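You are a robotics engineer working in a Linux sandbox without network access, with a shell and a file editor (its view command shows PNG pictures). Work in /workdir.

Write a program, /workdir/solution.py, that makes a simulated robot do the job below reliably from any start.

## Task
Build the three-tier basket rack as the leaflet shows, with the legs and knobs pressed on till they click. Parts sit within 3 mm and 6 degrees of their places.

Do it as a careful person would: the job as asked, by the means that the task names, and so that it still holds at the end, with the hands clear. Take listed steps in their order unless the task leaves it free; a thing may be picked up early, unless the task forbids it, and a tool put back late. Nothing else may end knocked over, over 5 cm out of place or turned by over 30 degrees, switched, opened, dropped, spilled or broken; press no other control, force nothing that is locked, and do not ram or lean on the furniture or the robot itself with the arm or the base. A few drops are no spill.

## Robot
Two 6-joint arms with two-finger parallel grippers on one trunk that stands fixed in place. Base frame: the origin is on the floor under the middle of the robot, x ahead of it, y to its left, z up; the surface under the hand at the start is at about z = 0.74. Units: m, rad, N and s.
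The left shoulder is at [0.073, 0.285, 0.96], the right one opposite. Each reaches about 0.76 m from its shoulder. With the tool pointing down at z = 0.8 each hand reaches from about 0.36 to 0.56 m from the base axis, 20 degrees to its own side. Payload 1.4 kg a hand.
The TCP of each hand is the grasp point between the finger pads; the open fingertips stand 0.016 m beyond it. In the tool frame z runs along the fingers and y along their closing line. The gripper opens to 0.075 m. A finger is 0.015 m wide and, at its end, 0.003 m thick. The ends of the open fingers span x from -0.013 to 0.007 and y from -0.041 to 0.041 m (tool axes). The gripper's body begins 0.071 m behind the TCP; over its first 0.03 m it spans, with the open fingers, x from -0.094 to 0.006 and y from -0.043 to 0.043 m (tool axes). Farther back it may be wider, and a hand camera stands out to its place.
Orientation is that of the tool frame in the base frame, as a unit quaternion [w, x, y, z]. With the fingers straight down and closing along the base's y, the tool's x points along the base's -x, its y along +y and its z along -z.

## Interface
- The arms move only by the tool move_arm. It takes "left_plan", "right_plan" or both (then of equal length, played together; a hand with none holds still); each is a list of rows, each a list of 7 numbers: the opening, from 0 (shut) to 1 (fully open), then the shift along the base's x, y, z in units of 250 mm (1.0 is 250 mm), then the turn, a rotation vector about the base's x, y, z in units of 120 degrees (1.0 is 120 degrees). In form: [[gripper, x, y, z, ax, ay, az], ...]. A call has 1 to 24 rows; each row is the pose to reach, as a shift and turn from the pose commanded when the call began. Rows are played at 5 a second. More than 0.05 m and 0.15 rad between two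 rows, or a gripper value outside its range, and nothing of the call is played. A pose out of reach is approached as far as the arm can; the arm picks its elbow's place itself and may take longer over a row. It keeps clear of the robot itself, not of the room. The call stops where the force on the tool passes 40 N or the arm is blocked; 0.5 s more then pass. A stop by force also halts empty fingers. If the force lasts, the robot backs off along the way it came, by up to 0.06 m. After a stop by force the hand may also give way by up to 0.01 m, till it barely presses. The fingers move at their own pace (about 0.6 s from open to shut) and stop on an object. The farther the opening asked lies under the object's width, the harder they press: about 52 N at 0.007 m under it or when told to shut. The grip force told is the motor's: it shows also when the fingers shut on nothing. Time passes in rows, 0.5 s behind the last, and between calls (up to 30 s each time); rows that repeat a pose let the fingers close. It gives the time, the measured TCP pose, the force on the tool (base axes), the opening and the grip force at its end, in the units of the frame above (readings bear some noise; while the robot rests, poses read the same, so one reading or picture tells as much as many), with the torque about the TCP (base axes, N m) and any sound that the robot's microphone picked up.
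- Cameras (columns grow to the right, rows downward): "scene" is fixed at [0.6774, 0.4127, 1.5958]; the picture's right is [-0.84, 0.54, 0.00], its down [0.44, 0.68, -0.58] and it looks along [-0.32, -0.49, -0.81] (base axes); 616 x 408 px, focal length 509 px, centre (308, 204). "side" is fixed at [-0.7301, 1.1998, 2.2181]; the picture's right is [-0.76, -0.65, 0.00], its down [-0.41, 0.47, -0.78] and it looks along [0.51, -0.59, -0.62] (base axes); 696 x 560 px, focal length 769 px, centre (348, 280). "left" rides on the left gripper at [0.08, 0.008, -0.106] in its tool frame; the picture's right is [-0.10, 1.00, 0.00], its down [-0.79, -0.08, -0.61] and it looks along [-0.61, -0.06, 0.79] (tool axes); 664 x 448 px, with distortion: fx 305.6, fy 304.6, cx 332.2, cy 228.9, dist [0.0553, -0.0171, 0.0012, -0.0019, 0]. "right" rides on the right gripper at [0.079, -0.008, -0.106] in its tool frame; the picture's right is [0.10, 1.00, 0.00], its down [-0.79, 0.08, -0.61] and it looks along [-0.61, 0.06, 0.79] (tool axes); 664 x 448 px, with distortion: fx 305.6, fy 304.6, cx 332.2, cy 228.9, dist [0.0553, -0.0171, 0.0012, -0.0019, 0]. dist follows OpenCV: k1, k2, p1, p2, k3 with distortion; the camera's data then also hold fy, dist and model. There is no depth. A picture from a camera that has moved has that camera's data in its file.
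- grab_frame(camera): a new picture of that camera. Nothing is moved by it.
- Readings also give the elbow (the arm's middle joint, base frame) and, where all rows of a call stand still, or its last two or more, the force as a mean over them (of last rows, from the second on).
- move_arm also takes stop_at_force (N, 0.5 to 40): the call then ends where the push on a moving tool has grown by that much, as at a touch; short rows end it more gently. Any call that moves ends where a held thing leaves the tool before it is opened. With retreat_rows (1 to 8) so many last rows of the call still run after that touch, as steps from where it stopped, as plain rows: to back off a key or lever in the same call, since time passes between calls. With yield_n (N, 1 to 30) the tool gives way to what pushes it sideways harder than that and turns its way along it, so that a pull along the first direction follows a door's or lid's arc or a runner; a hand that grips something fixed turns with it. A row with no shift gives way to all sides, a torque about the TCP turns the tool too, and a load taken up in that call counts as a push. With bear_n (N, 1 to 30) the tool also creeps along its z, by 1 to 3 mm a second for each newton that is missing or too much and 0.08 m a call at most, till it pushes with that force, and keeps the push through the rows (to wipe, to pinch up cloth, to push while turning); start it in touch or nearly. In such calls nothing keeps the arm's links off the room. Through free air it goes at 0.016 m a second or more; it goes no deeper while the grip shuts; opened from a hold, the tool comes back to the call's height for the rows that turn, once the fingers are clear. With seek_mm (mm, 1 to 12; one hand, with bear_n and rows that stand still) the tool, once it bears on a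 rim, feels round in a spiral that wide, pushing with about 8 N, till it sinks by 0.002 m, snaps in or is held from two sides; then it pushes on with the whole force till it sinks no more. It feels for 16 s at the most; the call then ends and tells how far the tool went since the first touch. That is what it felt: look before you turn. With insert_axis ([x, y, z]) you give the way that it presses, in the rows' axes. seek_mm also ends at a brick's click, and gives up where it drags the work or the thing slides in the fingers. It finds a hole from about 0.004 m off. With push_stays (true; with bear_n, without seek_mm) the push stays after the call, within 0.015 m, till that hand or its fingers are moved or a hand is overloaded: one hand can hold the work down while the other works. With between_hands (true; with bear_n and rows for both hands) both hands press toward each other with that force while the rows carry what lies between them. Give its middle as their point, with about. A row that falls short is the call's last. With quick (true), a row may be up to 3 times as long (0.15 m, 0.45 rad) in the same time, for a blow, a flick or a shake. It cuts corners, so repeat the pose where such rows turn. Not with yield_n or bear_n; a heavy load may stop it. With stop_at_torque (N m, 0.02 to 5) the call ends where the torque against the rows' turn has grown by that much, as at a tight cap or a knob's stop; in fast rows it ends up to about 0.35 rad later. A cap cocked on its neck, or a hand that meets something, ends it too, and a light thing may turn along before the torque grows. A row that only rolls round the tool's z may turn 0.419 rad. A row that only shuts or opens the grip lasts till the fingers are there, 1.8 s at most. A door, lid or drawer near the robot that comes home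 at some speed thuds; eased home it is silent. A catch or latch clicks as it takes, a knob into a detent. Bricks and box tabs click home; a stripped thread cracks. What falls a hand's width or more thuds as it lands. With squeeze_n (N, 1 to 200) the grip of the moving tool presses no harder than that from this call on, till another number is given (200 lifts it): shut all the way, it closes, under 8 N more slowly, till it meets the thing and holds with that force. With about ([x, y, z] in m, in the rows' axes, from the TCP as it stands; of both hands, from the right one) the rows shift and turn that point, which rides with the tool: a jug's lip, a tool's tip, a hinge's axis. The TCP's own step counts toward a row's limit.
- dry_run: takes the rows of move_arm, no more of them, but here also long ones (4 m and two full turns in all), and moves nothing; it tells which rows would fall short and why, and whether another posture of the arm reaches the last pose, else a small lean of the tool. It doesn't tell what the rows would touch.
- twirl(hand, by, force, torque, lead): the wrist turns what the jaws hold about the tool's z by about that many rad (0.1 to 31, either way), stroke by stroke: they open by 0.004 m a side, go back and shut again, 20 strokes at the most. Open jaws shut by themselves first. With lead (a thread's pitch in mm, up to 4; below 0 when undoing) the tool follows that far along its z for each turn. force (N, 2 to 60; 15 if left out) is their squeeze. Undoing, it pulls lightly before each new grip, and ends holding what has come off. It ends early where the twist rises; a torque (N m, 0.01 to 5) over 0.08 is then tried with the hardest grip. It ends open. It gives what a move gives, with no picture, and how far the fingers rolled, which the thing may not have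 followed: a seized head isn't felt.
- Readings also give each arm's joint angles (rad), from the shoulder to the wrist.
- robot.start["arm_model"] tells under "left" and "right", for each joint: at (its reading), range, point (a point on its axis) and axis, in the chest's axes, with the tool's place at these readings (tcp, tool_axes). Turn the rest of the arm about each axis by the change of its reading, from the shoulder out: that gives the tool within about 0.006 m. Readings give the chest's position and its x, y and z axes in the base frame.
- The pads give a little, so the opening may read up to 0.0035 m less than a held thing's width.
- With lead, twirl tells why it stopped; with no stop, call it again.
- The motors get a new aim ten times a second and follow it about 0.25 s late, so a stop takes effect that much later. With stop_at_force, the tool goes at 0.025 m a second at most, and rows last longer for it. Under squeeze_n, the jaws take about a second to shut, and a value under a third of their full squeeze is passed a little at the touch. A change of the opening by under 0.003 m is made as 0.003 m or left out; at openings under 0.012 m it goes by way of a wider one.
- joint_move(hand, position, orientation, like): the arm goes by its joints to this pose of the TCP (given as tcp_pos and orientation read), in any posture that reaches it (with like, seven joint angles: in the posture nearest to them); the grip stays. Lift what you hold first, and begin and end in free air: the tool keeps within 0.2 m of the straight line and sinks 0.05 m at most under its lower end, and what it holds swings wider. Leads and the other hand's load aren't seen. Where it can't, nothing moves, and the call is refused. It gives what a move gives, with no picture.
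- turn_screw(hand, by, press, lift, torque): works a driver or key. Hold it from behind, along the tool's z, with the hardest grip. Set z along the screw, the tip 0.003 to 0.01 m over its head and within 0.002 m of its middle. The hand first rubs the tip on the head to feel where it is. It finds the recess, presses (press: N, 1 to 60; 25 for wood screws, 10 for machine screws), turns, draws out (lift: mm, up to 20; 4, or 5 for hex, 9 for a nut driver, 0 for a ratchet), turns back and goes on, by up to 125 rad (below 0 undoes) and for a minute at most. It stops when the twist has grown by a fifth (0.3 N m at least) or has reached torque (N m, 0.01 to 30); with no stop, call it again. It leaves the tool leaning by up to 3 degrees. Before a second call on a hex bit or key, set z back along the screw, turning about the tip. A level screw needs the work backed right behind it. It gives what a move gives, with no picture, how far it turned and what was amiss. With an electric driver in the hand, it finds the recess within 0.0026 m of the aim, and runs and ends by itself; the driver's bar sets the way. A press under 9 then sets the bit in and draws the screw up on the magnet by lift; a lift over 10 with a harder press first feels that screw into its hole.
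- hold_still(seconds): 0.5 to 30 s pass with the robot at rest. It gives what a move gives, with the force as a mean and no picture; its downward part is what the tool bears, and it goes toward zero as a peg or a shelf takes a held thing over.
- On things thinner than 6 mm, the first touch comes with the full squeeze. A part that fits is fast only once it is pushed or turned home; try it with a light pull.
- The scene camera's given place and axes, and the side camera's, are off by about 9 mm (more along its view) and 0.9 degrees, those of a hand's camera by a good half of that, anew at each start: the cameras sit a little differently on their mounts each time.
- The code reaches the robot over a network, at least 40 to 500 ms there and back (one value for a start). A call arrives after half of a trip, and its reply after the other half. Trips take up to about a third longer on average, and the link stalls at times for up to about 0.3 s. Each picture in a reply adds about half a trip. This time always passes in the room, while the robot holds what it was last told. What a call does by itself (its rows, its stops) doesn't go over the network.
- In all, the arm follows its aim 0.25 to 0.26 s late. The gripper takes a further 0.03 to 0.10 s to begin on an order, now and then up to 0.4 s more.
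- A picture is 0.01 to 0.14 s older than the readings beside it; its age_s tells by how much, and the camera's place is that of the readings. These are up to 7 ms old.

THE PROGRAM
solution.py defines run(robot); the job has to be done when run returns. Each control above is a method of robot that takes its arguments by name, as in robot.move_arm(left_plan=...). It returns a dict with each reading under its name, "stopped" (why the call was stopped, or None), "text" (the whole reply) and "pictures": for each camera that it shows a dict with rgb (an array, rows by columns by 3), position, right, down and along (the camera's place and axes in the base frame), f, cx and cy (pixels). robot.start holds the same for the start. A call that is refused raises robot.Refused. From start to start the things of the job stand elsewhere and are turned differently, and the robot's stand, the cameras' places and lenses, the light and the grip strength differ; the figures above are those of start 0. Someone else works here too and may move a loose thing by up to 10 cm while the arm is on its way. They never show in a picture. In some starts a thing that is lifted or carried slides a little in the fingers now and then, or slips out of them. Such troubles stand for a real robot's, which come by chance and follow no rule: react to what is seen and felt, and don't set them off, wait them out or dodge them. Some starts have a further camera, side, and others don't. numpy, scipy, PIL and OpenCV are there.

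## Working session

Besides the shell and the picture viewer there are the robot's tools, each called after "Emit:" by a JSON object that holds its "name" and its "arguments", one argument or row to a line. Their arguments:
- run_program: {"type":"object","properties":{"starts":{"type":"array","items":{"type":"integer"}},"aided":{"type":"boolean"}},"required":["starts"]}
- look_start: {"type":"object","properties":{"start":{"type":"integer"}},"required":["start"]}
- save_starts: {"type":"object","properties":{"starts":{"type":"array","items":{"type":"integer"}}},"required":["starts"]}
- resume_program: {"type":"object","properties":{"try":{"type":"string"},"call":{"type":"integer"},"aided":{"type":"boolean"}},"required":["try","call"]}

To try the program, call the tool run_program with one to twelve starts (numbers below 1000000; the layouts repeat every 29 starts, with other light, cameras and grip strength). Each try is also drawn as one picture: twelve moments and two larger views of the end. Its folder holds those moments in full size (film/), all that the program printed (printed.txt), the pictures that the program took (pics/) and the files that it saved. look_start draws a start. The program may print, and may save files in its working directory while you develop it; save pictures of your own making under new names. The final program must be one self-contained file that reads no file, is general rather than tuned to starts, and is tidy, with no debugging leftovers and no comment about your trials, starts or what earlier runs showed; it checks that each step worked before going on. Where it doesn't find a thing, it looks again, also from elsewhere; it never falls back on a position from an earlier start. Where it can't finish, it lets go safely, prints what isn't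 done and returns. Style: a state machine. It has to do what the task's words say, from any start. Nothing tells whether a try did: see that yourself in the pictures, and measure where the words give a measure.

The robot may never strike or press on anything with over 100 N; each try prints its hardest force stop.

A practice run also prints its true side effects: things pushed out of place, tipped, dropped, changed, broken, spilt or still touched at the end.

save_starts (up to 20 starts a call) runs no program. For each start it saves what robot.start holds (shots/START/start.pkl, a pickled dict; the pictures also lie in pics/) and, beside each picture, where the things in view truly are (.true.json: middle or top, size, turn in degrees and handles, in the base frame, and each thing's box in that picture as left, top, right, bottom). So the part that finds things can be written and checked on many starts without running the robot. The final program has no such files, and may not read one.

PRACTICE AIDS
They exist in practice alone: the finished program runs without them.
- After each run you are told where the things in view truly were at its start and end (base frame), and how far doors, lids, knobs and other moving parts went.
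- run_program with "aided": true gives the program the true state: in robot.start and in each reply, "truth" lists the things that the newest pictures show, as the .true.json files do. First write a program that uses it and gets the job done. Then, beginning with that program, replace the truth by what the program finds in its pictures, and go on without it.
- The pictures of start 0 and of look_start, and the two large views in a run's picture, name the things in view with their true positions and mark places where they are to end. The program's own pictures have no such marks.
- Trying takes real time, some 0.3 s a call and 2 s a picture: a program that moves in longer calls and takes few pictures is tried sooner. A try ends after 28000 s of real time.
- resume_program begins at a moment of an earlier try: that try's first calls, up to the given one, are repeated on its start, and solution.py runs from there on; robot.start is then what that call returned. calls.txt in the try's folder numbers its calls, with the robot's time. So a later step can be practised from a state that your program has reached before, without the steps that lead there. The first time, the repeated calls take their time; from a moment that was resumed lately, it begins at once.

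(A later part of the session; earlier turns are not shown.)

```bash
cd /workdir && ls && wc -l src/*.py && cat src/m_job.py
```

```text
armdata.pkl
armdata2.pkl
build.py
cal5.py
d1.py
d2.py
d3.py
d4.py
d5.py
dimfit.py
dv.py
e1.py
ed.py
legt.py
lg.sh
mont.py
mounts.pkl
old
pics
plan29.py
runs
shots
sim.py
snap.sh
snaps
solution.py
src
start0
sv.py
t1.py
t2.py
t3.py
t4.py
t5.py
t6.py
t7.py
t8.py
t9.py
tmp
   115 src/a_geom.py
   147 src/b_shape.py
   140 src/c_parts.py
   307 src/d_vision.py
   209 src/e_arm.py
   117 src/f_kinds.py
   227 src/g_find.py
   117 src/h_world.py
   272 src/i_plan.py
   188 src/j_rig.py
   236 src/k_scout.py
   329 src/l_hands.py
   421 src/m_job.py
   130 src/z_dev.py
  2955 total


# ---------------------------------------------------------------- choosing what to do

def footprint_gap(place, points):
    """How far, seen from above, the nearest of the points lies outside a basket at this pose."""
    outside = np.abs(apply(inv(place), points)[:, :2]) - BASKET.shape.high[:2]
    return np.linalg.norm(np.maximum(outside, 0), axis=1).min()


def floor_points(kind):
    """Points that fill a kind of part as seen from above."""
    xs, ys = (np.linspace(low, high, int((high - low) / 0.02) + 2) for low, high in zip(kind.shape.low[:2], kind.shape.high[:2]))
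    return np.vstack([kind.skin, [(x, y, kind.shape.middle[2]) for x in xs for y in ys]])


def cheapest(options):
    return min(filter(None, options), key=lambda option: option.cost, default=None)


def first(options):
    return next(filter(None, options), None)


class Foreman:
    """Chooses the site, the next part and the way to move it."""

    def __init__(self, world, planner, scout):
        self.world, self.planner, self.scout = world, planner, scout
        self.steps = leaflet()
        self.site = self.steps[0][0]
        self.failures, self.stuck, self.reserved = [], [], []
        self.costs = {}
        self.area = None

    def open_seats(self):
        return [seat for step in self.steps for seat in step if not seat.part]

    def step(self):
        """The open seats of the first step that has any, the farthest from the robot first."""
        step = first([seat for seat in step if not seat.part] for step in self.steps) or []
        return sorted(step, key=lambda seat: -seat.world()[0, 3])

    def supply(self):
        """The parts that would do for this step."""
        seat = self.step()[0]
        return [part for part in self.scout.of(seat.kind, seat.colour) if not part.built and part.trust() >= SURE]

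    def loose_parts(self):
        return [part for part in self.world.parts if not part.built and part.kind is not HOLDER]

    def on_site(self):
        """The parts that keep the first basket off the site."""
        return [part for part in self.loose_parts() if not self.site.part and part.colour != self.site.colour
                and footprint_gap(self.site.world(), apply(part.world(), floor_points(part.kind))) < 0.012]

    def choose_site(self):
        """Where both arms can reach all of the rack, with little in the way."""
        green = self.supply()[0]
        others = [(part, apply(part.world(), floor_points(part.kind))) for part in self.world.parts if part is not green]

        def cost(place):
            x, y = place[:2, 3]
            total = ((x - 0.435) / 0.04) ** 4 + ((y + 0.02) / 0.07) ** 4 + (wrap(yaw_of(place) - 90 * DEG, math.pi) / (14 * DEG)) ** 2
            for part, points in others:
                room = footprint_gap(place, points)
                if part.kind is HOLDER:
                    total += max(0.1 - room, 0) * 40 + 100 * (room < 0.03)
                else:
                    total += (50 if part in self.stuck else 6 if part.kind is BASKET else 1) * (room < 0.015) + 0.4 * (room < 0.035)
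            points = apply(place, floor_points(BASKET))
            return total + 30 * (~self.world.bare(points)).mean() + 2000 * max(self.world.near + 0.018 - points[:, 0].min(), 0)

        options = [flat_pose(x, y, TABLE, yaw * DEG) for x in np.arange(0.39, 0.505, 0.01) for y in np.arange(-0.15, 0.11, 0.015)
                   for yaw in (80, 90, 100)]
        self.site.place = min(options, key=cost)
        if self.area is None:
            kit = np.vstack([points for _, points in others] + [apply(place, BASKET.skin) for place in (green.place, self.site.place)])
            self.area = ConvexHull(kit[:, :2]).equations

    def ranked(self, stances, at):
        """The stances at a part or seat, the best first; those like one that has failed are disliked."""
        for stance in stances:
            stance.at = at
            stance.cost += sum(math.exp(-(size_of(gap(stance.tool, failed.tool)) / 0.03) ** 2)
                               for failed in self.failures if failed.arm is stance.arm)
        return sorted(stances, key=lambda stance: stance.cost)

    def takes(self, part, place=None, skip=()):
        place = part.world() if place is None else place
        return self.ranked([stance for arm in self.world.arms for stance in self.planner.stances(
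            arm, part.kind.grasps, place @ part.kind.spins, lift_of(part), [part, *skip])], part)

    def puts(self, seat, skip, takes=None):
        """The stances at a seat; with takes, only those with their grasps."""
        stances = []
        for arm in self.world.arms:
            grasps = seat.kind.grasps + ([arm.grasp] if arm.held else [])
            if takes is not None:
                grasps = list(dict.fromkeys(take.grasp for take in takes if take.arm is arm))
            if grasps:
                stances += self.planner.stances(arm, grasps, seat.world() @ seat.kind.spins, seat.rise, skip, bool(seat.parent),
                                                PRESSES[1] * seat.clicks)
        return self.ranked(stances, seat)

    def ways(self, part, seats=()):
        """The takes of a part, or else the strokes, if no loose part were in the way and these seats were filled."""
        self.world.ghosts, skip = [seat.ghost for seat in seats], self.loose_parts()
        ways = self.takes(part, skip=skip)
        if part.parent is None and (not ways or ways[0].cost > 4):
            ways = self.ranked(ways + [stroke for arm in self.world.arms for stroke in self.planner.strokes(arm, part, skip)], part)
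        self.world.ghosts = []
        return ways

    def effort(self, part, seats=()):
        """The cost of the best of these ways."""
        key = (part.middle() // 0.005).tobytes(), (self.site.place // 0.01).tobytes(), len(self.open_seats()) - len(seats)
        if key not in self.costs:
            self.costs[key] = min([way.cost + 3 * isinstance(way, Stroke) for way in self.ways(part, seats)] + [99])
        return self.costs[key]

    def before(self, part):
        """The open seats that are filled before the last such part is needed, and that part's step."""
        seats = self.open_seats()
        last = max(k for k, seat in enumerate(seats) if (seat.kind, seat.colour) == (part.kind, part.colour))
        return seats[:last], next([seat for seat in step if not seat.part] for step in self.steps if seats[last] in step)

    def urgent(self):
        """The parts that the rack is about to shut off. Of this step's own parts, those that it will shut off later too."""
        step, found = self.step(), []
        for part in self.loose_parts():
            if part.trust() >= SURE and any((seat.kind, seat.colour) == (part.kind, part.colour) for seat in self.open_seats()):
                seats = self.before(part)[0] if part in self.supply() else step
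                if self.effort(part, seats) > 2.5 and self.effort(part, seats) > self.effort(part) + 0.8:
                    found.append(part)
        return sorted(found, key=lambda part: (part in self.supply(), self.effort(part)))

    def bring(self, takes):
        """The best plan that takes a part of this step to one of the step's far seats."""
        step = self.step()
        seats = [seat for seat in step if seat.world()[0, 3] > step[0].world()[0, 3] - 0.06
                 and all(way.clearance(seat.kind.shape, seat.world()) > 4 * MM for way in self.reserved)]
        takes = [take for take in takes if take.at in self.supply() and not self.on_site()]
        skip = [take.at for take in takes[:1] if take.at is take.arm.held or step[0] is self.site]
        return cheapest(self.planner.connect(seat.kind, takes, self.puts(seat, skip), skip) for seat in seats if takes)

    def spots(self, part, rest, teams):
        """Free places for a part on the bench, among the kit and near an arm of each team, with their costs; the best first."""
        count = 500
        centres = np.vstack([RANDOM.uniform([0.26, -0.55], [0.62, 0.5], (2 * count, 2)), RANDOM.normal(part.middle()[:2], 0.08, (count, 2))])
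        places = poses(np.c_[centres, np.full(3 * count, TABLE)], turns(RANDOM.uniform(0, 2 * math.pi, 3 * count), 2)) @ rest
        points = floor_points(part.kind) @ np.swapaxes(places[:, :3, :3], 1, 2) + places[:, None, :3, 3]
        points[..., 2] = TABLE + 0.012
        others = cKDTree(np.vstack([apply(other.world(), floor_points(other.kind))[:, :2]
                                    for other in self.world.standing() if other is not part]))
        ok = self.world.bare(points).all(1) & (points[..., 0].min(1) > self.world.near + 0.025)
        ok &= others.query(places[:, :2, 3])[0] > 0.016
        spots = []
        for place, own in zip(places[ok], points[ok]):
            room = others.query(own[:, :2])[0].min() - 0.008
            off_site = footprint_gap(self.site.world(), own)
            if room > 0.008 and off_site > 0.03 and (room := min(room, self.world.foreign(own).min() - 0.01)) > 0.008:
                outside = (own[:, :2] @ self.area[:, :2].T + self.area[:, 2]).max()
                reaches = np.array([min(np.linalg.norm((place[:3, 3] - arm.foot)[:2]) for arm in arms) for arms in teams if arms])
                spots.append((0.02 / min(room, 0.04) + 0.05 / min(off_site, 0.1) + 2 * off_site + 25 * max(outside, 0)
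                              + ((reaches.max() - 0.36) / 0.2) ** 2 + 10 * (~self.world.clean(own)).mean() ** 0.5, place))
        spots.sort(key=lambda spot: spot[0])
        return (spot for spot in spots if all(way.clearance(part.shape, spot[1]) > 8 * MM for way in self.reserved))

    def set_aside(self, part, takes):
        """A plan that lays a part on a free spot from which it can later be taken to its seat."""
        kind, best, least = part.kind, None, np.inf
        filled, step = self.before(part)
        ghosts = self.world.ghosts = [seat.ghost for seat in filled]
        later = [put for seat in step for put in self.puts(seat, self.loose_parts() + [part, seat.ghost])]
        self.world.ghosts = []
        teams = [{stance.arm for stance in stances} for stances in (takes, later if kind in (CUP, BASKET) else ())]
        for count, (cost, place) in enumerate(self.spots(part, kind.rests[0], teams)):
            if count > 40 or cost + (4.0 if count < 12 else 6.0) > least:
                break
            plan = self.planner.connect(kind, takes, self.puts(Seat(kind, part.colour, place), [part], takes), [part], False)
            if plan and cost + plan.cost < least:
                self.world.ghosts = ghosts
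                again = self.takes(part, place)
                self.world.ghosts = []
                then = self.planner.connect(kind, again, later, [part], False)
                cost += plan.cost + (then.cost if then else again[0].cost + 5 if again else np.inf)
                if cost < least:
                    best, least = plan, cost
        log("aside", kind.name, least)
        return best

    def put_down(self, holding):
        """A plan that leaves a held part on the bench anyhow."""
        part, kind = holding.at, holding.at.kind
        for rest in kind.rests[:1 if kind is BASKET else None] + [kind.resting(holding.place[:3, :3])]:
            for _, place in itertools.islice(self.spots(part, rest, [[holding.arm]]), 100):
                puts = self.puts(Seat(kind, part.colour, place), [part], [holding])
                if puts:
                    return Plan(holding, puts[0])
        return None

    def blockers(self, way):
        return [part for part in self.loose_parts() if part is not way.at and way.clearance(part.shape, part.world()) < 4 * MM]

    def shift(self, part, depth=2):
        """A plan that takes a part to its seat if it is due, or else to a better spot, or that clears the way to it."""
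        takes = [take for take in self.takes(part) if take.cost < self.effort(part) + 2]
        plan = takes and (self.bring(takes) or part.kind is not DIVIDER and self.set_aside(part, takes))
        if plan or not depth:
            return plan or None
        ways = {}
        for way in self.ways(part):
            ways.setdefault((isinstance(way, Stroke), *self.blockers(way)), way)
        if takes and not ways.get((True,)):
            ways.update({(True,): stroke for stroke in self.planner.strokes(takes[0].arm, part, [part])[:1] if part.parent is None and takes[0].cost > 2.5})
        costs = {key: way.cost + sum(3 if other.kind is BASKET else 1.5 for other in key[1:]) for key, way in ways.items()}
        for key in sorted(ways, key=costs.get)[:4]:
            ways[key].at = part
            if key == (True,):
                return Plan(ways[key])
            self.reserved.append(ways[key])
            plan = first(self.shift(other, depth - 1) for other in key[1:] if all(other is not way.at for way in self.reserved))
            self.reserved.pop()
            if plan:
                return plan
        return None

    def plan(self):
        """The next move of a part, or None."""
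        if not self.site.part:
            for _ in range(3):
                plan = first(self.shift(part) for part in self.urgent())
                for part in sorted(self.on_site(), key=lambda part: (part.kind is not BASKET, self.effort(part))):
                    plan = plan or self.shift(part)
                    if not plan:
                        self.stuck.append(part)
                        self.choose_site()
                        break
                else:
                    break
        else:
            plan = first(self.shift(part) for part in self.urgent())
        supply = sorted(self.supply(), key=self.effort)
        plan = plan or self.bring(sorted((take for part in supply for take in self.takes(part)), key=lambda take: take.cost))
        return plan or first(self.shift(part) for part in supply)

    def replan(self, holding, persist):
        """What to do with a part that is in the hand: go on to its seat, or lay it down to take it anew."""
        part, plan = holding.at, self.bring([holding])
        if plan and (part.kind is DIVIDER or persist and part.kind.firm(holding.grasp)):
            return plan
        return self.set_aside(part, [holding]) or self.put_down(holding) or plan


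# ---------------------------------------------------------------- the state machine

PATIENCE = 12


class Job:
    """Each state is a method that returns the next state."""

    def __init__(self, robot):
        self.rig = Rig(robot)
        self.world = World(self.rig.arms)
        planner = Planner(self.world)
        self.mover = Mover(self.rig, planner)
        self.scout = Scout(self.rig, self.world, self.mover)
        self.hands = Hands(self.rig, self.world, planner, self.mover, self.scout)
        self.foreman = Foreman(self.world, planner, self.scout)
        self.plan = self.stance = self.trouble = None
        self.looks = self.troubles = self.detours = 0

    def run(self, state):
        while state:
            checkpoint(self, state)
            try:
                state = state()
            except Trouble as trouble:
                print(trouble)
                self.trouble, self.troubles = trouble, self.troubles + 1
                state = self.recover if self.troubles < PATIENCE else self.give_up

    def holder(self):
        return next((arm for arm in self.rig.arms if arm.held), None)

    def survey(self):
        self.scout.survey()
        self.looks = 12
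        return self.decide

    def search(self):
        log("missing", [(k.name, c) for k, c in self.scout.missing()])
        self.looks -= 1
        self.scout.search()
        return self.decide

    def decide(self):
        seat, self.stance, self.trouble = first(self.foreman.step()), None, None
        if self.holder():
            self.plan = self.foreman.replan(self.hands.holding(self.holder()), self.troubles % 3 > 0)
            if not self.plan:
                return self.give_up
            describe(self.plan)
            return self.hand_over if self.plan.give else self.put
        if not seat:
            return self.finish
        if self.looks > 0 and self.scout.missing():
            return self.search
        if not self.foreman.supply():
            self.looks = 5
            raise Trouble(f"no {seat.colour} {seat.kind.name} can be found")
        if seat is self.foreman.site and (self.troubles or not self.detours):
            self.foreman.choose_site()
            log("site", self.foreman.site.place[:2, 3], yaw_of(self.foreman.site.place) / DEG)
        self.plan = self.foreman.plan() if self.detours < 2 * PATIENCE else None
        if not self.plan:
            self.scout.doubt(self.foreman.supply()[0])
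            self.looks = 4
            raise Trouble(f"there is no way to bring a {seat.colour} {seat.kind.name} to its place")
        describe(self.plan)
        return self.take if self.plan.put else self.rake

    def rake(self):
        self.stance, self.looks, self.detours = self.plan.take, max(self.looks, 4), self.detours + 1
        self.hands.rake(self.stance)
        return self.decide

    def take(self):
        self.stance = self.plan.take
        self.hands.take(self.stance)
        return self.hand_over if self.plan.give else self.put

    def hand_over(self):
        self.stance = None
        self.hands.hand_over(self.plan.give, self.plan.receive)
        return self.put

    def put(self):
        self.stance = self.plan.put
        arm, part, seat = self.stance.arm, self.plan.take.at, self.stance.at
        if seat.parent:
            self.hands.mate(self.stance)
            if seat.clicks:
                self.built(seat, part)
            self.hands.let_go(arm)
            return self.check
        self.hands.lay(self.stance)
        self.detours += 1
        if seat is self.foreman.site:
            seat.place = BASKET.level(part.place, seat.place)
            self.built(seat, part)
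        return self.decide

    def check(self):
        """A part that clicked is home; any other must be seen on its seat."""
        arm, part, seat = self.plan.put.arm, self.plan.take.at, self.plan.put.at
        for attempt in range(3 * (not seat.part)):
            if attempt or isinstance(self.trouble, Lost):
                arm.trim = np.eye(4)
                self.scout.face(arm, seat.ghost)
            seated = self.hands.check(arm, part, seat)
            if seated:
                self.built(seat, part)
            if seated is not None:
                break
        if not seat.part:
            if seated is None:
                self.scout.forget(part)
            raise Trouble(f"the {seat.kind.name} isn't on its seat")
        return self.decide

    def built(self, seat, part):
        seat.part, part.built, part.parent, part.place = part, True, seat, np.eye(4)
        self.troubles = self.detours = 0
        self.foreman.failures.clear()

    def recover(self):
        trouble, self.looks = self.trouble, max(self.looks, 8)
        if not self.world.parts:
            return self.survey
        if isinstance(trouble, Slipped):
            self.scout.forget(trouble.part)
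            self.mover.glide(trouble.arm, raised(trouble.arm.node.place, 0.03))
        elif isinstance(trouble, Lost):
            arm = self.plan.put.arm
            self.mover.glide(arm, raised(arm.node.place, 0.03))
            self.mover.park(arm)
            self.scout.refind(self.plan.put.at.parent)
            return self.decide if arm.held else self.check
        if self.stance and not isinstance(trouble, Slipped):
            self.foreman.failures.append(self.stance)
        return self.decide

    def give_up(self):
        """Lay down what is held, if there is a place for it."""
        plan = self.holder() and self.foreman.put_down(self.hands.holding(self.holder()))
        try:
            if plan:
                self.hands.lay(plan.put)
        except Trouble as trouble:
            print(trouble)
        return self.finish

    def finish(self):
        for arm in self.rig.arms:
            try:
                if arm.held:
                    self.world.remove(arm.held)
                    self.hands.let_go(arm)
                self.mover.park(arm)
            except Trouble as trouble:
                print(trouble)
        undone = [f"{seat.colour} {seat.kind.name}" for seat in self.foreman.open_seats()]
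        print("Not done: " + ", ".join(undone) if undone else "The rack is built.")


def run(robot):
    job = Job(robot)
    job.run(job.survey)
```

```bash
cd /workdir && cat src/i_plan.py
```

```text
# ---------------------------------------------------------------- planning

STANDOFF = 0.045
CAMERA = np.array([0.08, 0, -0.106])
RANDOM = np.random.default_rng(1)


class Stance:
    """An arm with a grasp on a part: the part's pose, the arm's angles, how much this is disliked, the part or seat
    that it is at, and angles that it passes on its way in and out."""

    def __init__(self, arm, grasp, place, q, cost, sweep=()):
        self.arm, self.grasp, self.place, self.q, self.cost = arm, grasp, place, q, cost
        self.tool = place @ grasp.tool
        self.at, self.sweep = None, np.array([q, *sweep])

    def balls(self):
        centres, radii = self.arm.balls(self.sweep, self.grasp.opening)
        return centres.reshape(-1, 3), np.tile(radii, len(centres))

    def clearance(self, shape, place):
        centres, radii = self.balls()
        return (shape.distance(apply(inv(place), centres)) - radii).min()


class Stroke(Stance):
    """The shut fingers come down on the far side of a part and rake it nearer. The tool goes through four poses."""

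    def __init__(self, arm, part, tools, sweep, cost):
        super().__init__(arm, Grasp(inv(part.world()) @ tools[1], 0, 0), part.world(), sweep[1], cost, sweep)
        self.tools = tools
        self.raked = apply(pose(tools[2, :3, 3] - tools[1, :3, 3] + 5 * MM * EZ) @ part.world(), part.kind.skin)

    def balls(self):
        centres, radii = super().balls()
        return np.vstack([centres, self.raked]), np.append(radii, np.zeros(len(self.raked)))


class Plan:
    """How a part gets to a goal: taken up, perhaps given to the other hand and received there, and put in place.
    A plan with no put is a stroke."""

    def __init__(self, take, put=None, give=None, receive=None):
        self.take, self.put, self.give, self.receive = take, put, give, receive
        self.cost = take.cost + (put.cost if put else 0) + (1.5 + give.cost + receive.cost if give else 0)


def backed(tools, distance):
    return tools @ pose(-distance * EZ)


def raised(tools, height):
    return pose(height * EZ) @ tools


def strain(q, slack):
    """How much a posture is disliked."""
    return 0.04 / np.maximum(slack, 0.02) + 0.15 * q[..., 4] ** 2 + 0.04 * q[..., 5] ** 2


class Planner:
    def __init__(self, world):
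        self.world = world
        self.pairs = {}

    def stances(self, arm, grasps, places, rise, skip, mating=False, press=0.0):
        """For each grasp that the arm can take on a part, and raise it with, the best stance. The places are poses of
        the part that look alike. When mating, the camera must see under the part; press is a force to be exerted."""
        tools = places[None] @ np.array([grasp.tool for grasp in grasps])[:, None]
        which, spin = np.nonzero(tools[..., 2, 2] < -0.45)
        tools = tools[which, spin]
        q, slack = arm.solve(tools)
        ok = slack > 0.1
        which, spin, tools, q, slack = (a[ok] for a in (which, spin, tools, q, slack))
        up, up_slack = arm.solve(raised(tools, rise))
        back, back_slack = arm.solve(backed(tools, STANDOFF))
        slack = np.minimum(slack, np.minimum(up_slack, back_slack) + 0.06)
        if press:
            slack = np.minimum(slack, arm.slack(q + arm.pushing(q, places[0, :3, 3], -press * EZ)) + 0.1)
        cost = strain(q, slack) + 1.5 * (1 + tools[:, 2, 2]) + np.array([grasp.cost for grasp in grasps])[which]
        if mating:
            sight = unit(tools[:, :3, 3] + tools[:, :3, :3] @ CAMERA - tools[:, :3, 3] + 0.04 * EZ)
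            cost += np.maximum(sight[:, 2] - 0.8, 0) * 8 + np.maximum(0.4 - slack, 0) * 4
        order = [k for k in np.argsort(cost) if slack[k] > 0.1]
        counts, chosen = {}, []
        for k in order:
            counts[which[k]] = counts.get(which[k], 0) + 1
            if counts[which[k]] in (1, 2, 4, 7, 11):
                chosen.append(k)
        best = {}
        if chosen:
            chosen = np.array(chosen)
            openings = np.array([grasps[j].opening for j in which[chosen]])
            parked = arm.other.balls(arm.other.parking, OPEN)
            room = np.full(len(chosen), FAR)
            for angles, spare in ((q, 0), ((2 * q + back) / 3, 1 * MM), (back, 6 * MM), (up, 1 * MM)):
                ok = room > 1.5 * MM
                if ok.any():
                    balls = arm.balls(angles[chosen[ok]], openings[ok])
                    room[ok] = np.minimum(room[ok], self.world.room(*balls, skip, parked) - spare)
            for k, clear in zip(chosen, room):
                total = cost[k] + 1.2 * MM / max(clear, MM)
                if clear > 1.5 * MM and total < (best[which[k]].cost if which[k] in best else np.inf):
                    best[which[k]] = Stance(arm, grasps[which[k]], places[spin[k]], q[k], total, (back[k], up[k]))
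        return sorted(best.values(), key=lambda stance: stance.cost)

    def strokes(self, arm, part, skip):
        """The strokes with which an arm can rake a part toward its foot."""
        middle, top = part.middle() * [1, 1, 0], apply(part.world(), part.shape.corners)[:, 2].max()
        outward, line = unit((middle - arm.foot) * [1, 1, 0]), np.arange(-part.shape.radius, part.shape.radius, MM)
        depths = part.shape.distance(apply(inv(part.world()), middle + (top - 3 * MM) * EZ + line[:, None] * outward))
        ridge = line[depths < max(depths.min(), 0) + MM]
        beyond, tilt, roll, pull = (grid.ravel() for grid in np.meshgrid(
            np.linspace(ridge[0] + 12 * MM, ridge[-1] + 18 * MM, 6), np.arange(20, 70, 3) * DEG,
            np.array([-100, -90, -70, -35, 0, 35, 70, 90, 100]) * DEG, [0.06, 0.035]))
        axes = turns(math.atan2(outward[1], outward[0]), 2) @ turns(math.pi - tilt, 1) @ turns(roll, 2)
        bottoms = gripper_balls(poses(np.zeros(3), axes), 0.0)[..., 2] - HAND[:, 3]
        low = max(top - 0.025, TABLE + 4 * MM)
        points = middle + beyond[:, None] * outward - 14 * MM * axes[..., 2] * [1, 1, 0] + (low - bottoms.min(1))[:, None] * EZ
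        lift, back = (top + 0.015 - low) * EZ, pull[:, None] * outward
        tools = poses(np.stack([points + lift, points, points - back, points - back + lift], 1), axes[:, None])
        q, slack = arm.solve(tools)
        spare = bottoms[:, HAND[:, 2] < -0.025].min(1) - bottoms.min(1)
        cost = 4 + 1.5 * tilt + 20 * np.minimum(beyond.max() - beyond, 0.03) - 25 * pull + 0.3 * strain(q[:, 1], slack.min(1))
        order = [k for k in np.argsort(cost) if slack[k].min() > 0.04 and spare[k] > 5 * MM]
        parked, found = arm.other.balls(arm.other.parking, OPEN), []
        for k in order[:20] + order[20::len(order) // 30 + 1]:
            stroke = Stroke(arm, part, tools[k], q[k], cost[k])
            if self.world.room(*stroke.balls(), skip, parked) > 2 * MM:
                found.append(stroke)
        return found

    def connect(self, kind, takes, puts, skip, passing=True):
        """The best plan from any of the takes to any of the puts."""
        direct = [Plan(take, put) for take in takes for put in puts if take.grasp is put.grasp and take.arm is put.arm]
        best = min(direct, key=lambda plan: plan.cost, default=None)
        for arm in self.world.arms if passing else ():
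            gives = [take for take in takes if take.arm is arm][:45]
            receives = [put for put in puts if put.arm is not arm][:30]
            if gives and receives:
                best = self.hand_over(kind, gives, receives, skip, best)
        return best

    def meetings(self, kind, first, second):
        """The poses, in the first hand's axes, at which a second hand can take a part from it, and how tight they are."""
        if (first, second) not in self.pairs:
            tools = inv(first.tool) @ kind.spins[::3 if kind.fold > 2 else 1] @ second.tool
            room = np.full(len(tools), FAR)
            for giver_back, opening, taker_back in ((0, first.opening, 0), (0, first.width, 0.015), (0.015, first.opening, 0)):
                ok = room > 3 * MM
                if ok.any():
                    giver = gripper_balls(pose(-giver_back * EZ), opening)
                    taker = gripper_balls(backed(tools[ok], taker_back), second.opening)
                    gaps = ball_room(taker.reshape(-1, 3), giver, HAND[:, 3]).reshape(ok.sum(), -1) - HAND[:, 3]
                    room[ok] = np.minimum(room[ok], gaps.min(1))
            self.pairs[first, second] = [(tool, 4 * MM / clear) for tool, clear in zip(tools, room) if clear > 3 * MM]
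        return self.pairs[first, second]

    def offers(self, arm, skip):
        """Tool poses at which an arm may hold something out to the other one, with their angles and costs."""
        n = 2500
        points = RANDOM.uniform([0.27, -0.2, 0.83], [0.46, 0.2, 1.08], (n, 3))
        azimuth = np.arctan2(points[:, 1] - arm.foot[1], points[:, 0] - arm.foot[0])
        tilt, swing, roll = RANDOM.uniform([-10, -50, -105], [85, 50, 105], (n, 3)).T * DEG
        tools = poses(points, turns(azimuth, 2) @ turns(math.pi - tilt, 1) @ turns(swing, 0) @ turns(roll, 2))
        q, slack = arm.solve(tools)
        slack = np.minimum(slack, arm.solve(backed(tools, STANDOFF))[1] + 0.06)
        cost = strain(q, slack) + 4 * (points[:, 2] - 0.83) + 8 * np.maximum(0.33 - points[:, 0], 0)
        for body in self.world.standing():
            if body.kind is BASKET and body not in skip:
                local = np.abs(apply(inv(body.world()), points))
                cost += 0.7 * ((local[:, 0] < 0.125) & (local[:, 1] < 0.095))
        best = [k for k in np.argsort(cost) if slack[k] > 0.15][:1200]
        ok = self.world.room(*arm.balls(q[best], 0.04), skip) > 0.025
        return tools[best][ok], q[best][ok], cost[best][ok]

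    def hand_over(self, kind, takes, puts, skip, best):
        """A plan by way of the other hand, if there is one that beats the best so far."""
        giver, taker = takes[0].arm, puts[0].arm
        pairs = sorted(((take, put) for take in takes for put in puts), key=lambda pair: pair[0].cost + pair[1].cost)
        offers, budget = None, 500
        for take, put in pairs:
            base = take.cost + put.cost + 1.5
            if budget < 0 or (best and base + 1.2 > best.cost):
                break
            for relative, tightness in self.meetings(kind, take.grasp, put.grasp):
                tools, qs, costs = offers = offers or self.offers(giver, skip)
                budget -= 4 if best else 1
                likely = np.flatnonzero(tools[:, 2, :3] @ relative[:3, 2] < 0.1)
                q, slack = taker.solve(tools[likely] @ relative)
                back, back_slack = taker.solve(backed(tools[likely] @ relative, STANDOFF))
                slack = np.minimum(slack, back_slack + 0.06)
                extra = strain(q, slack) + tightness
                total = np.where(slack > 0.15, base + costs[likely] + extra, np.inf)
                for k in np.argsort(total)[:3]:
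                    if total[k] >= (best.cost if best else np.inf):
                        break
                    place = tools[likely[k]] @ inv(take.grasp.tool)
                    holding = giver.balls(qs[likely[k]], take.grasp.width, apply(inv(take.grasp.tool), kind.skin))
                    coming = taker.balls(np.array([q[k], back[k]]), put.grasp.opening)
                    bare = giver.balls(qs[likely[k]], take.grasp.width)
                    if (self.world.room(*holding, skip) > 0.025 and self.world.room(*coming, skip).min() > 0.02
                            and self.world.room(*coming, skip, bare).min() > 3 * MM):
                        received = tools[likely[k]] @ relative @ inv(put.grasp.tool)
                        best = Plan(take, put, Stance(giver, take.grasp, place, qs[likely[k]], costs[likely[k]]),
                                    Stance(taker, put.grasp, received, q[k], extra[k]))
                        break
        return best

    def lifted(self, arm, q, height):
        """Angles that hold the tool higher, and nearer to the arm's foot if they must."""
        tool = arm.tool(q)
        inward = unit((arm.foot - tool[:3, 3]) * [1, 1, 0])
        for pull in (0, 0.25, 0.5, 1):
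            angles, slack = arm.solve(pose(height * (EZ + pull * inward)) @ tool)
            if slack > 0.04:
                return angles
        return q - [0, 2 * height, 0, 0, 0, 0]

    def route(self, arm, goal, opening, skip=(), margin=0.02):
        """Angles that lead the arm and its load to the goal with room to spare, or None."""
        start, load = arm.q, arm.load()
        other = arm.other.balls(arm.other.q, arm.other.opening, arm.other.load())
        ends = self.world.room(*arm.balls(np.array([start, goal]), opening, load), skip, other) - 1.5 * MM

        def clear(corners):
            path = spaced(corners, 0.03)
            centres, radii = arm.balls(path, opening, load)
            gone, left = (np.linalg.norm(centres[:, :8] - centres[k, :8], axis=2).max(1) for k in (0, -1))
            needed = np.minimum(margin, np.minimum(ends[0] + 0.15 * gone, ends[1] + 0.15 * left))
            return (self.world.room(centres, radii, skip, other) >= needed).all()

        def exits(q):
            return ([[]] + [[self.lifted(arm, q, height)] for height in (0.04, 0.08, 0.14, 0.22)]
                    + [[self.lifted(arm, q, 0.03), self.lifted(arm, q, height)] for height in (0.1, 0.2)]
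                    + [[angles] for angles, slack in zip(*arm.solve(np.array([backed(arm.tool(q), d) for d in (0.05, 0.1)])))
                       if slack > 0.04])

        outs = [[start] + way for way in exits(start) if not way or clear([start] + way)]
        ins = [way[::-1] + [goal] for way in exits(goal) if not way or clear(way[::-1] + [goal])]
        options = sorted((a + b for a in outs for b in ins), key=length_of)
        for corners in options[:30]:
            if clear(corners):
                return corners
        low, high = np.minimum(start, goal) - [0.5, 0.7, 0.3, 0.6, 0.4, 0.4], np.maximum(start, goal) + 0.4
        vias = RANDOM.uniform(np.maximum(low, arm.limits[:, 0] + 0.1), np.minimum(high, arm.limits[:, 1] - 0.1), (400, 6))
        vias = vias[(np.abs(vias[:, 4]) < 1.2) & (vias[:, 2] > 0.4)]
        vias = vias[self.world.room(*arm.balls(vias, opening, load), skip, other) > 0.03]
        for via in sorted(vias, key=lambda via: length_of([start, via, goal]))[:40]:
            first = next((way for way in outs[::2] if clear(way + [via])), None)
            second = first and next((way for way in ins[::2] if clear([via] + way)), None)
            if second:
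                return first + [via] + second
        return self.route(arm, goal, opening, skip, 0.008) if margin > 0.01 else None


LEVERS = np.array([1.0, 1.0, 0.8, 0.55, 0.45, 0.35])


def length_of(corners):
    return np.linalg.norm(np.diff(corners, axis=0) * LEVERS, axis=1).sum()


def spaced(corners, step):
    """Angles along a path of corners, at most a step apart."""
    path = [np.asarray(corners[0])]
    for a, b in zip(corners, corners[1:]):
        n = int(length_of([a, b]) / step) + 1
        path += [a + (b - a) * (k + 1) / n for k in range(n)]
```

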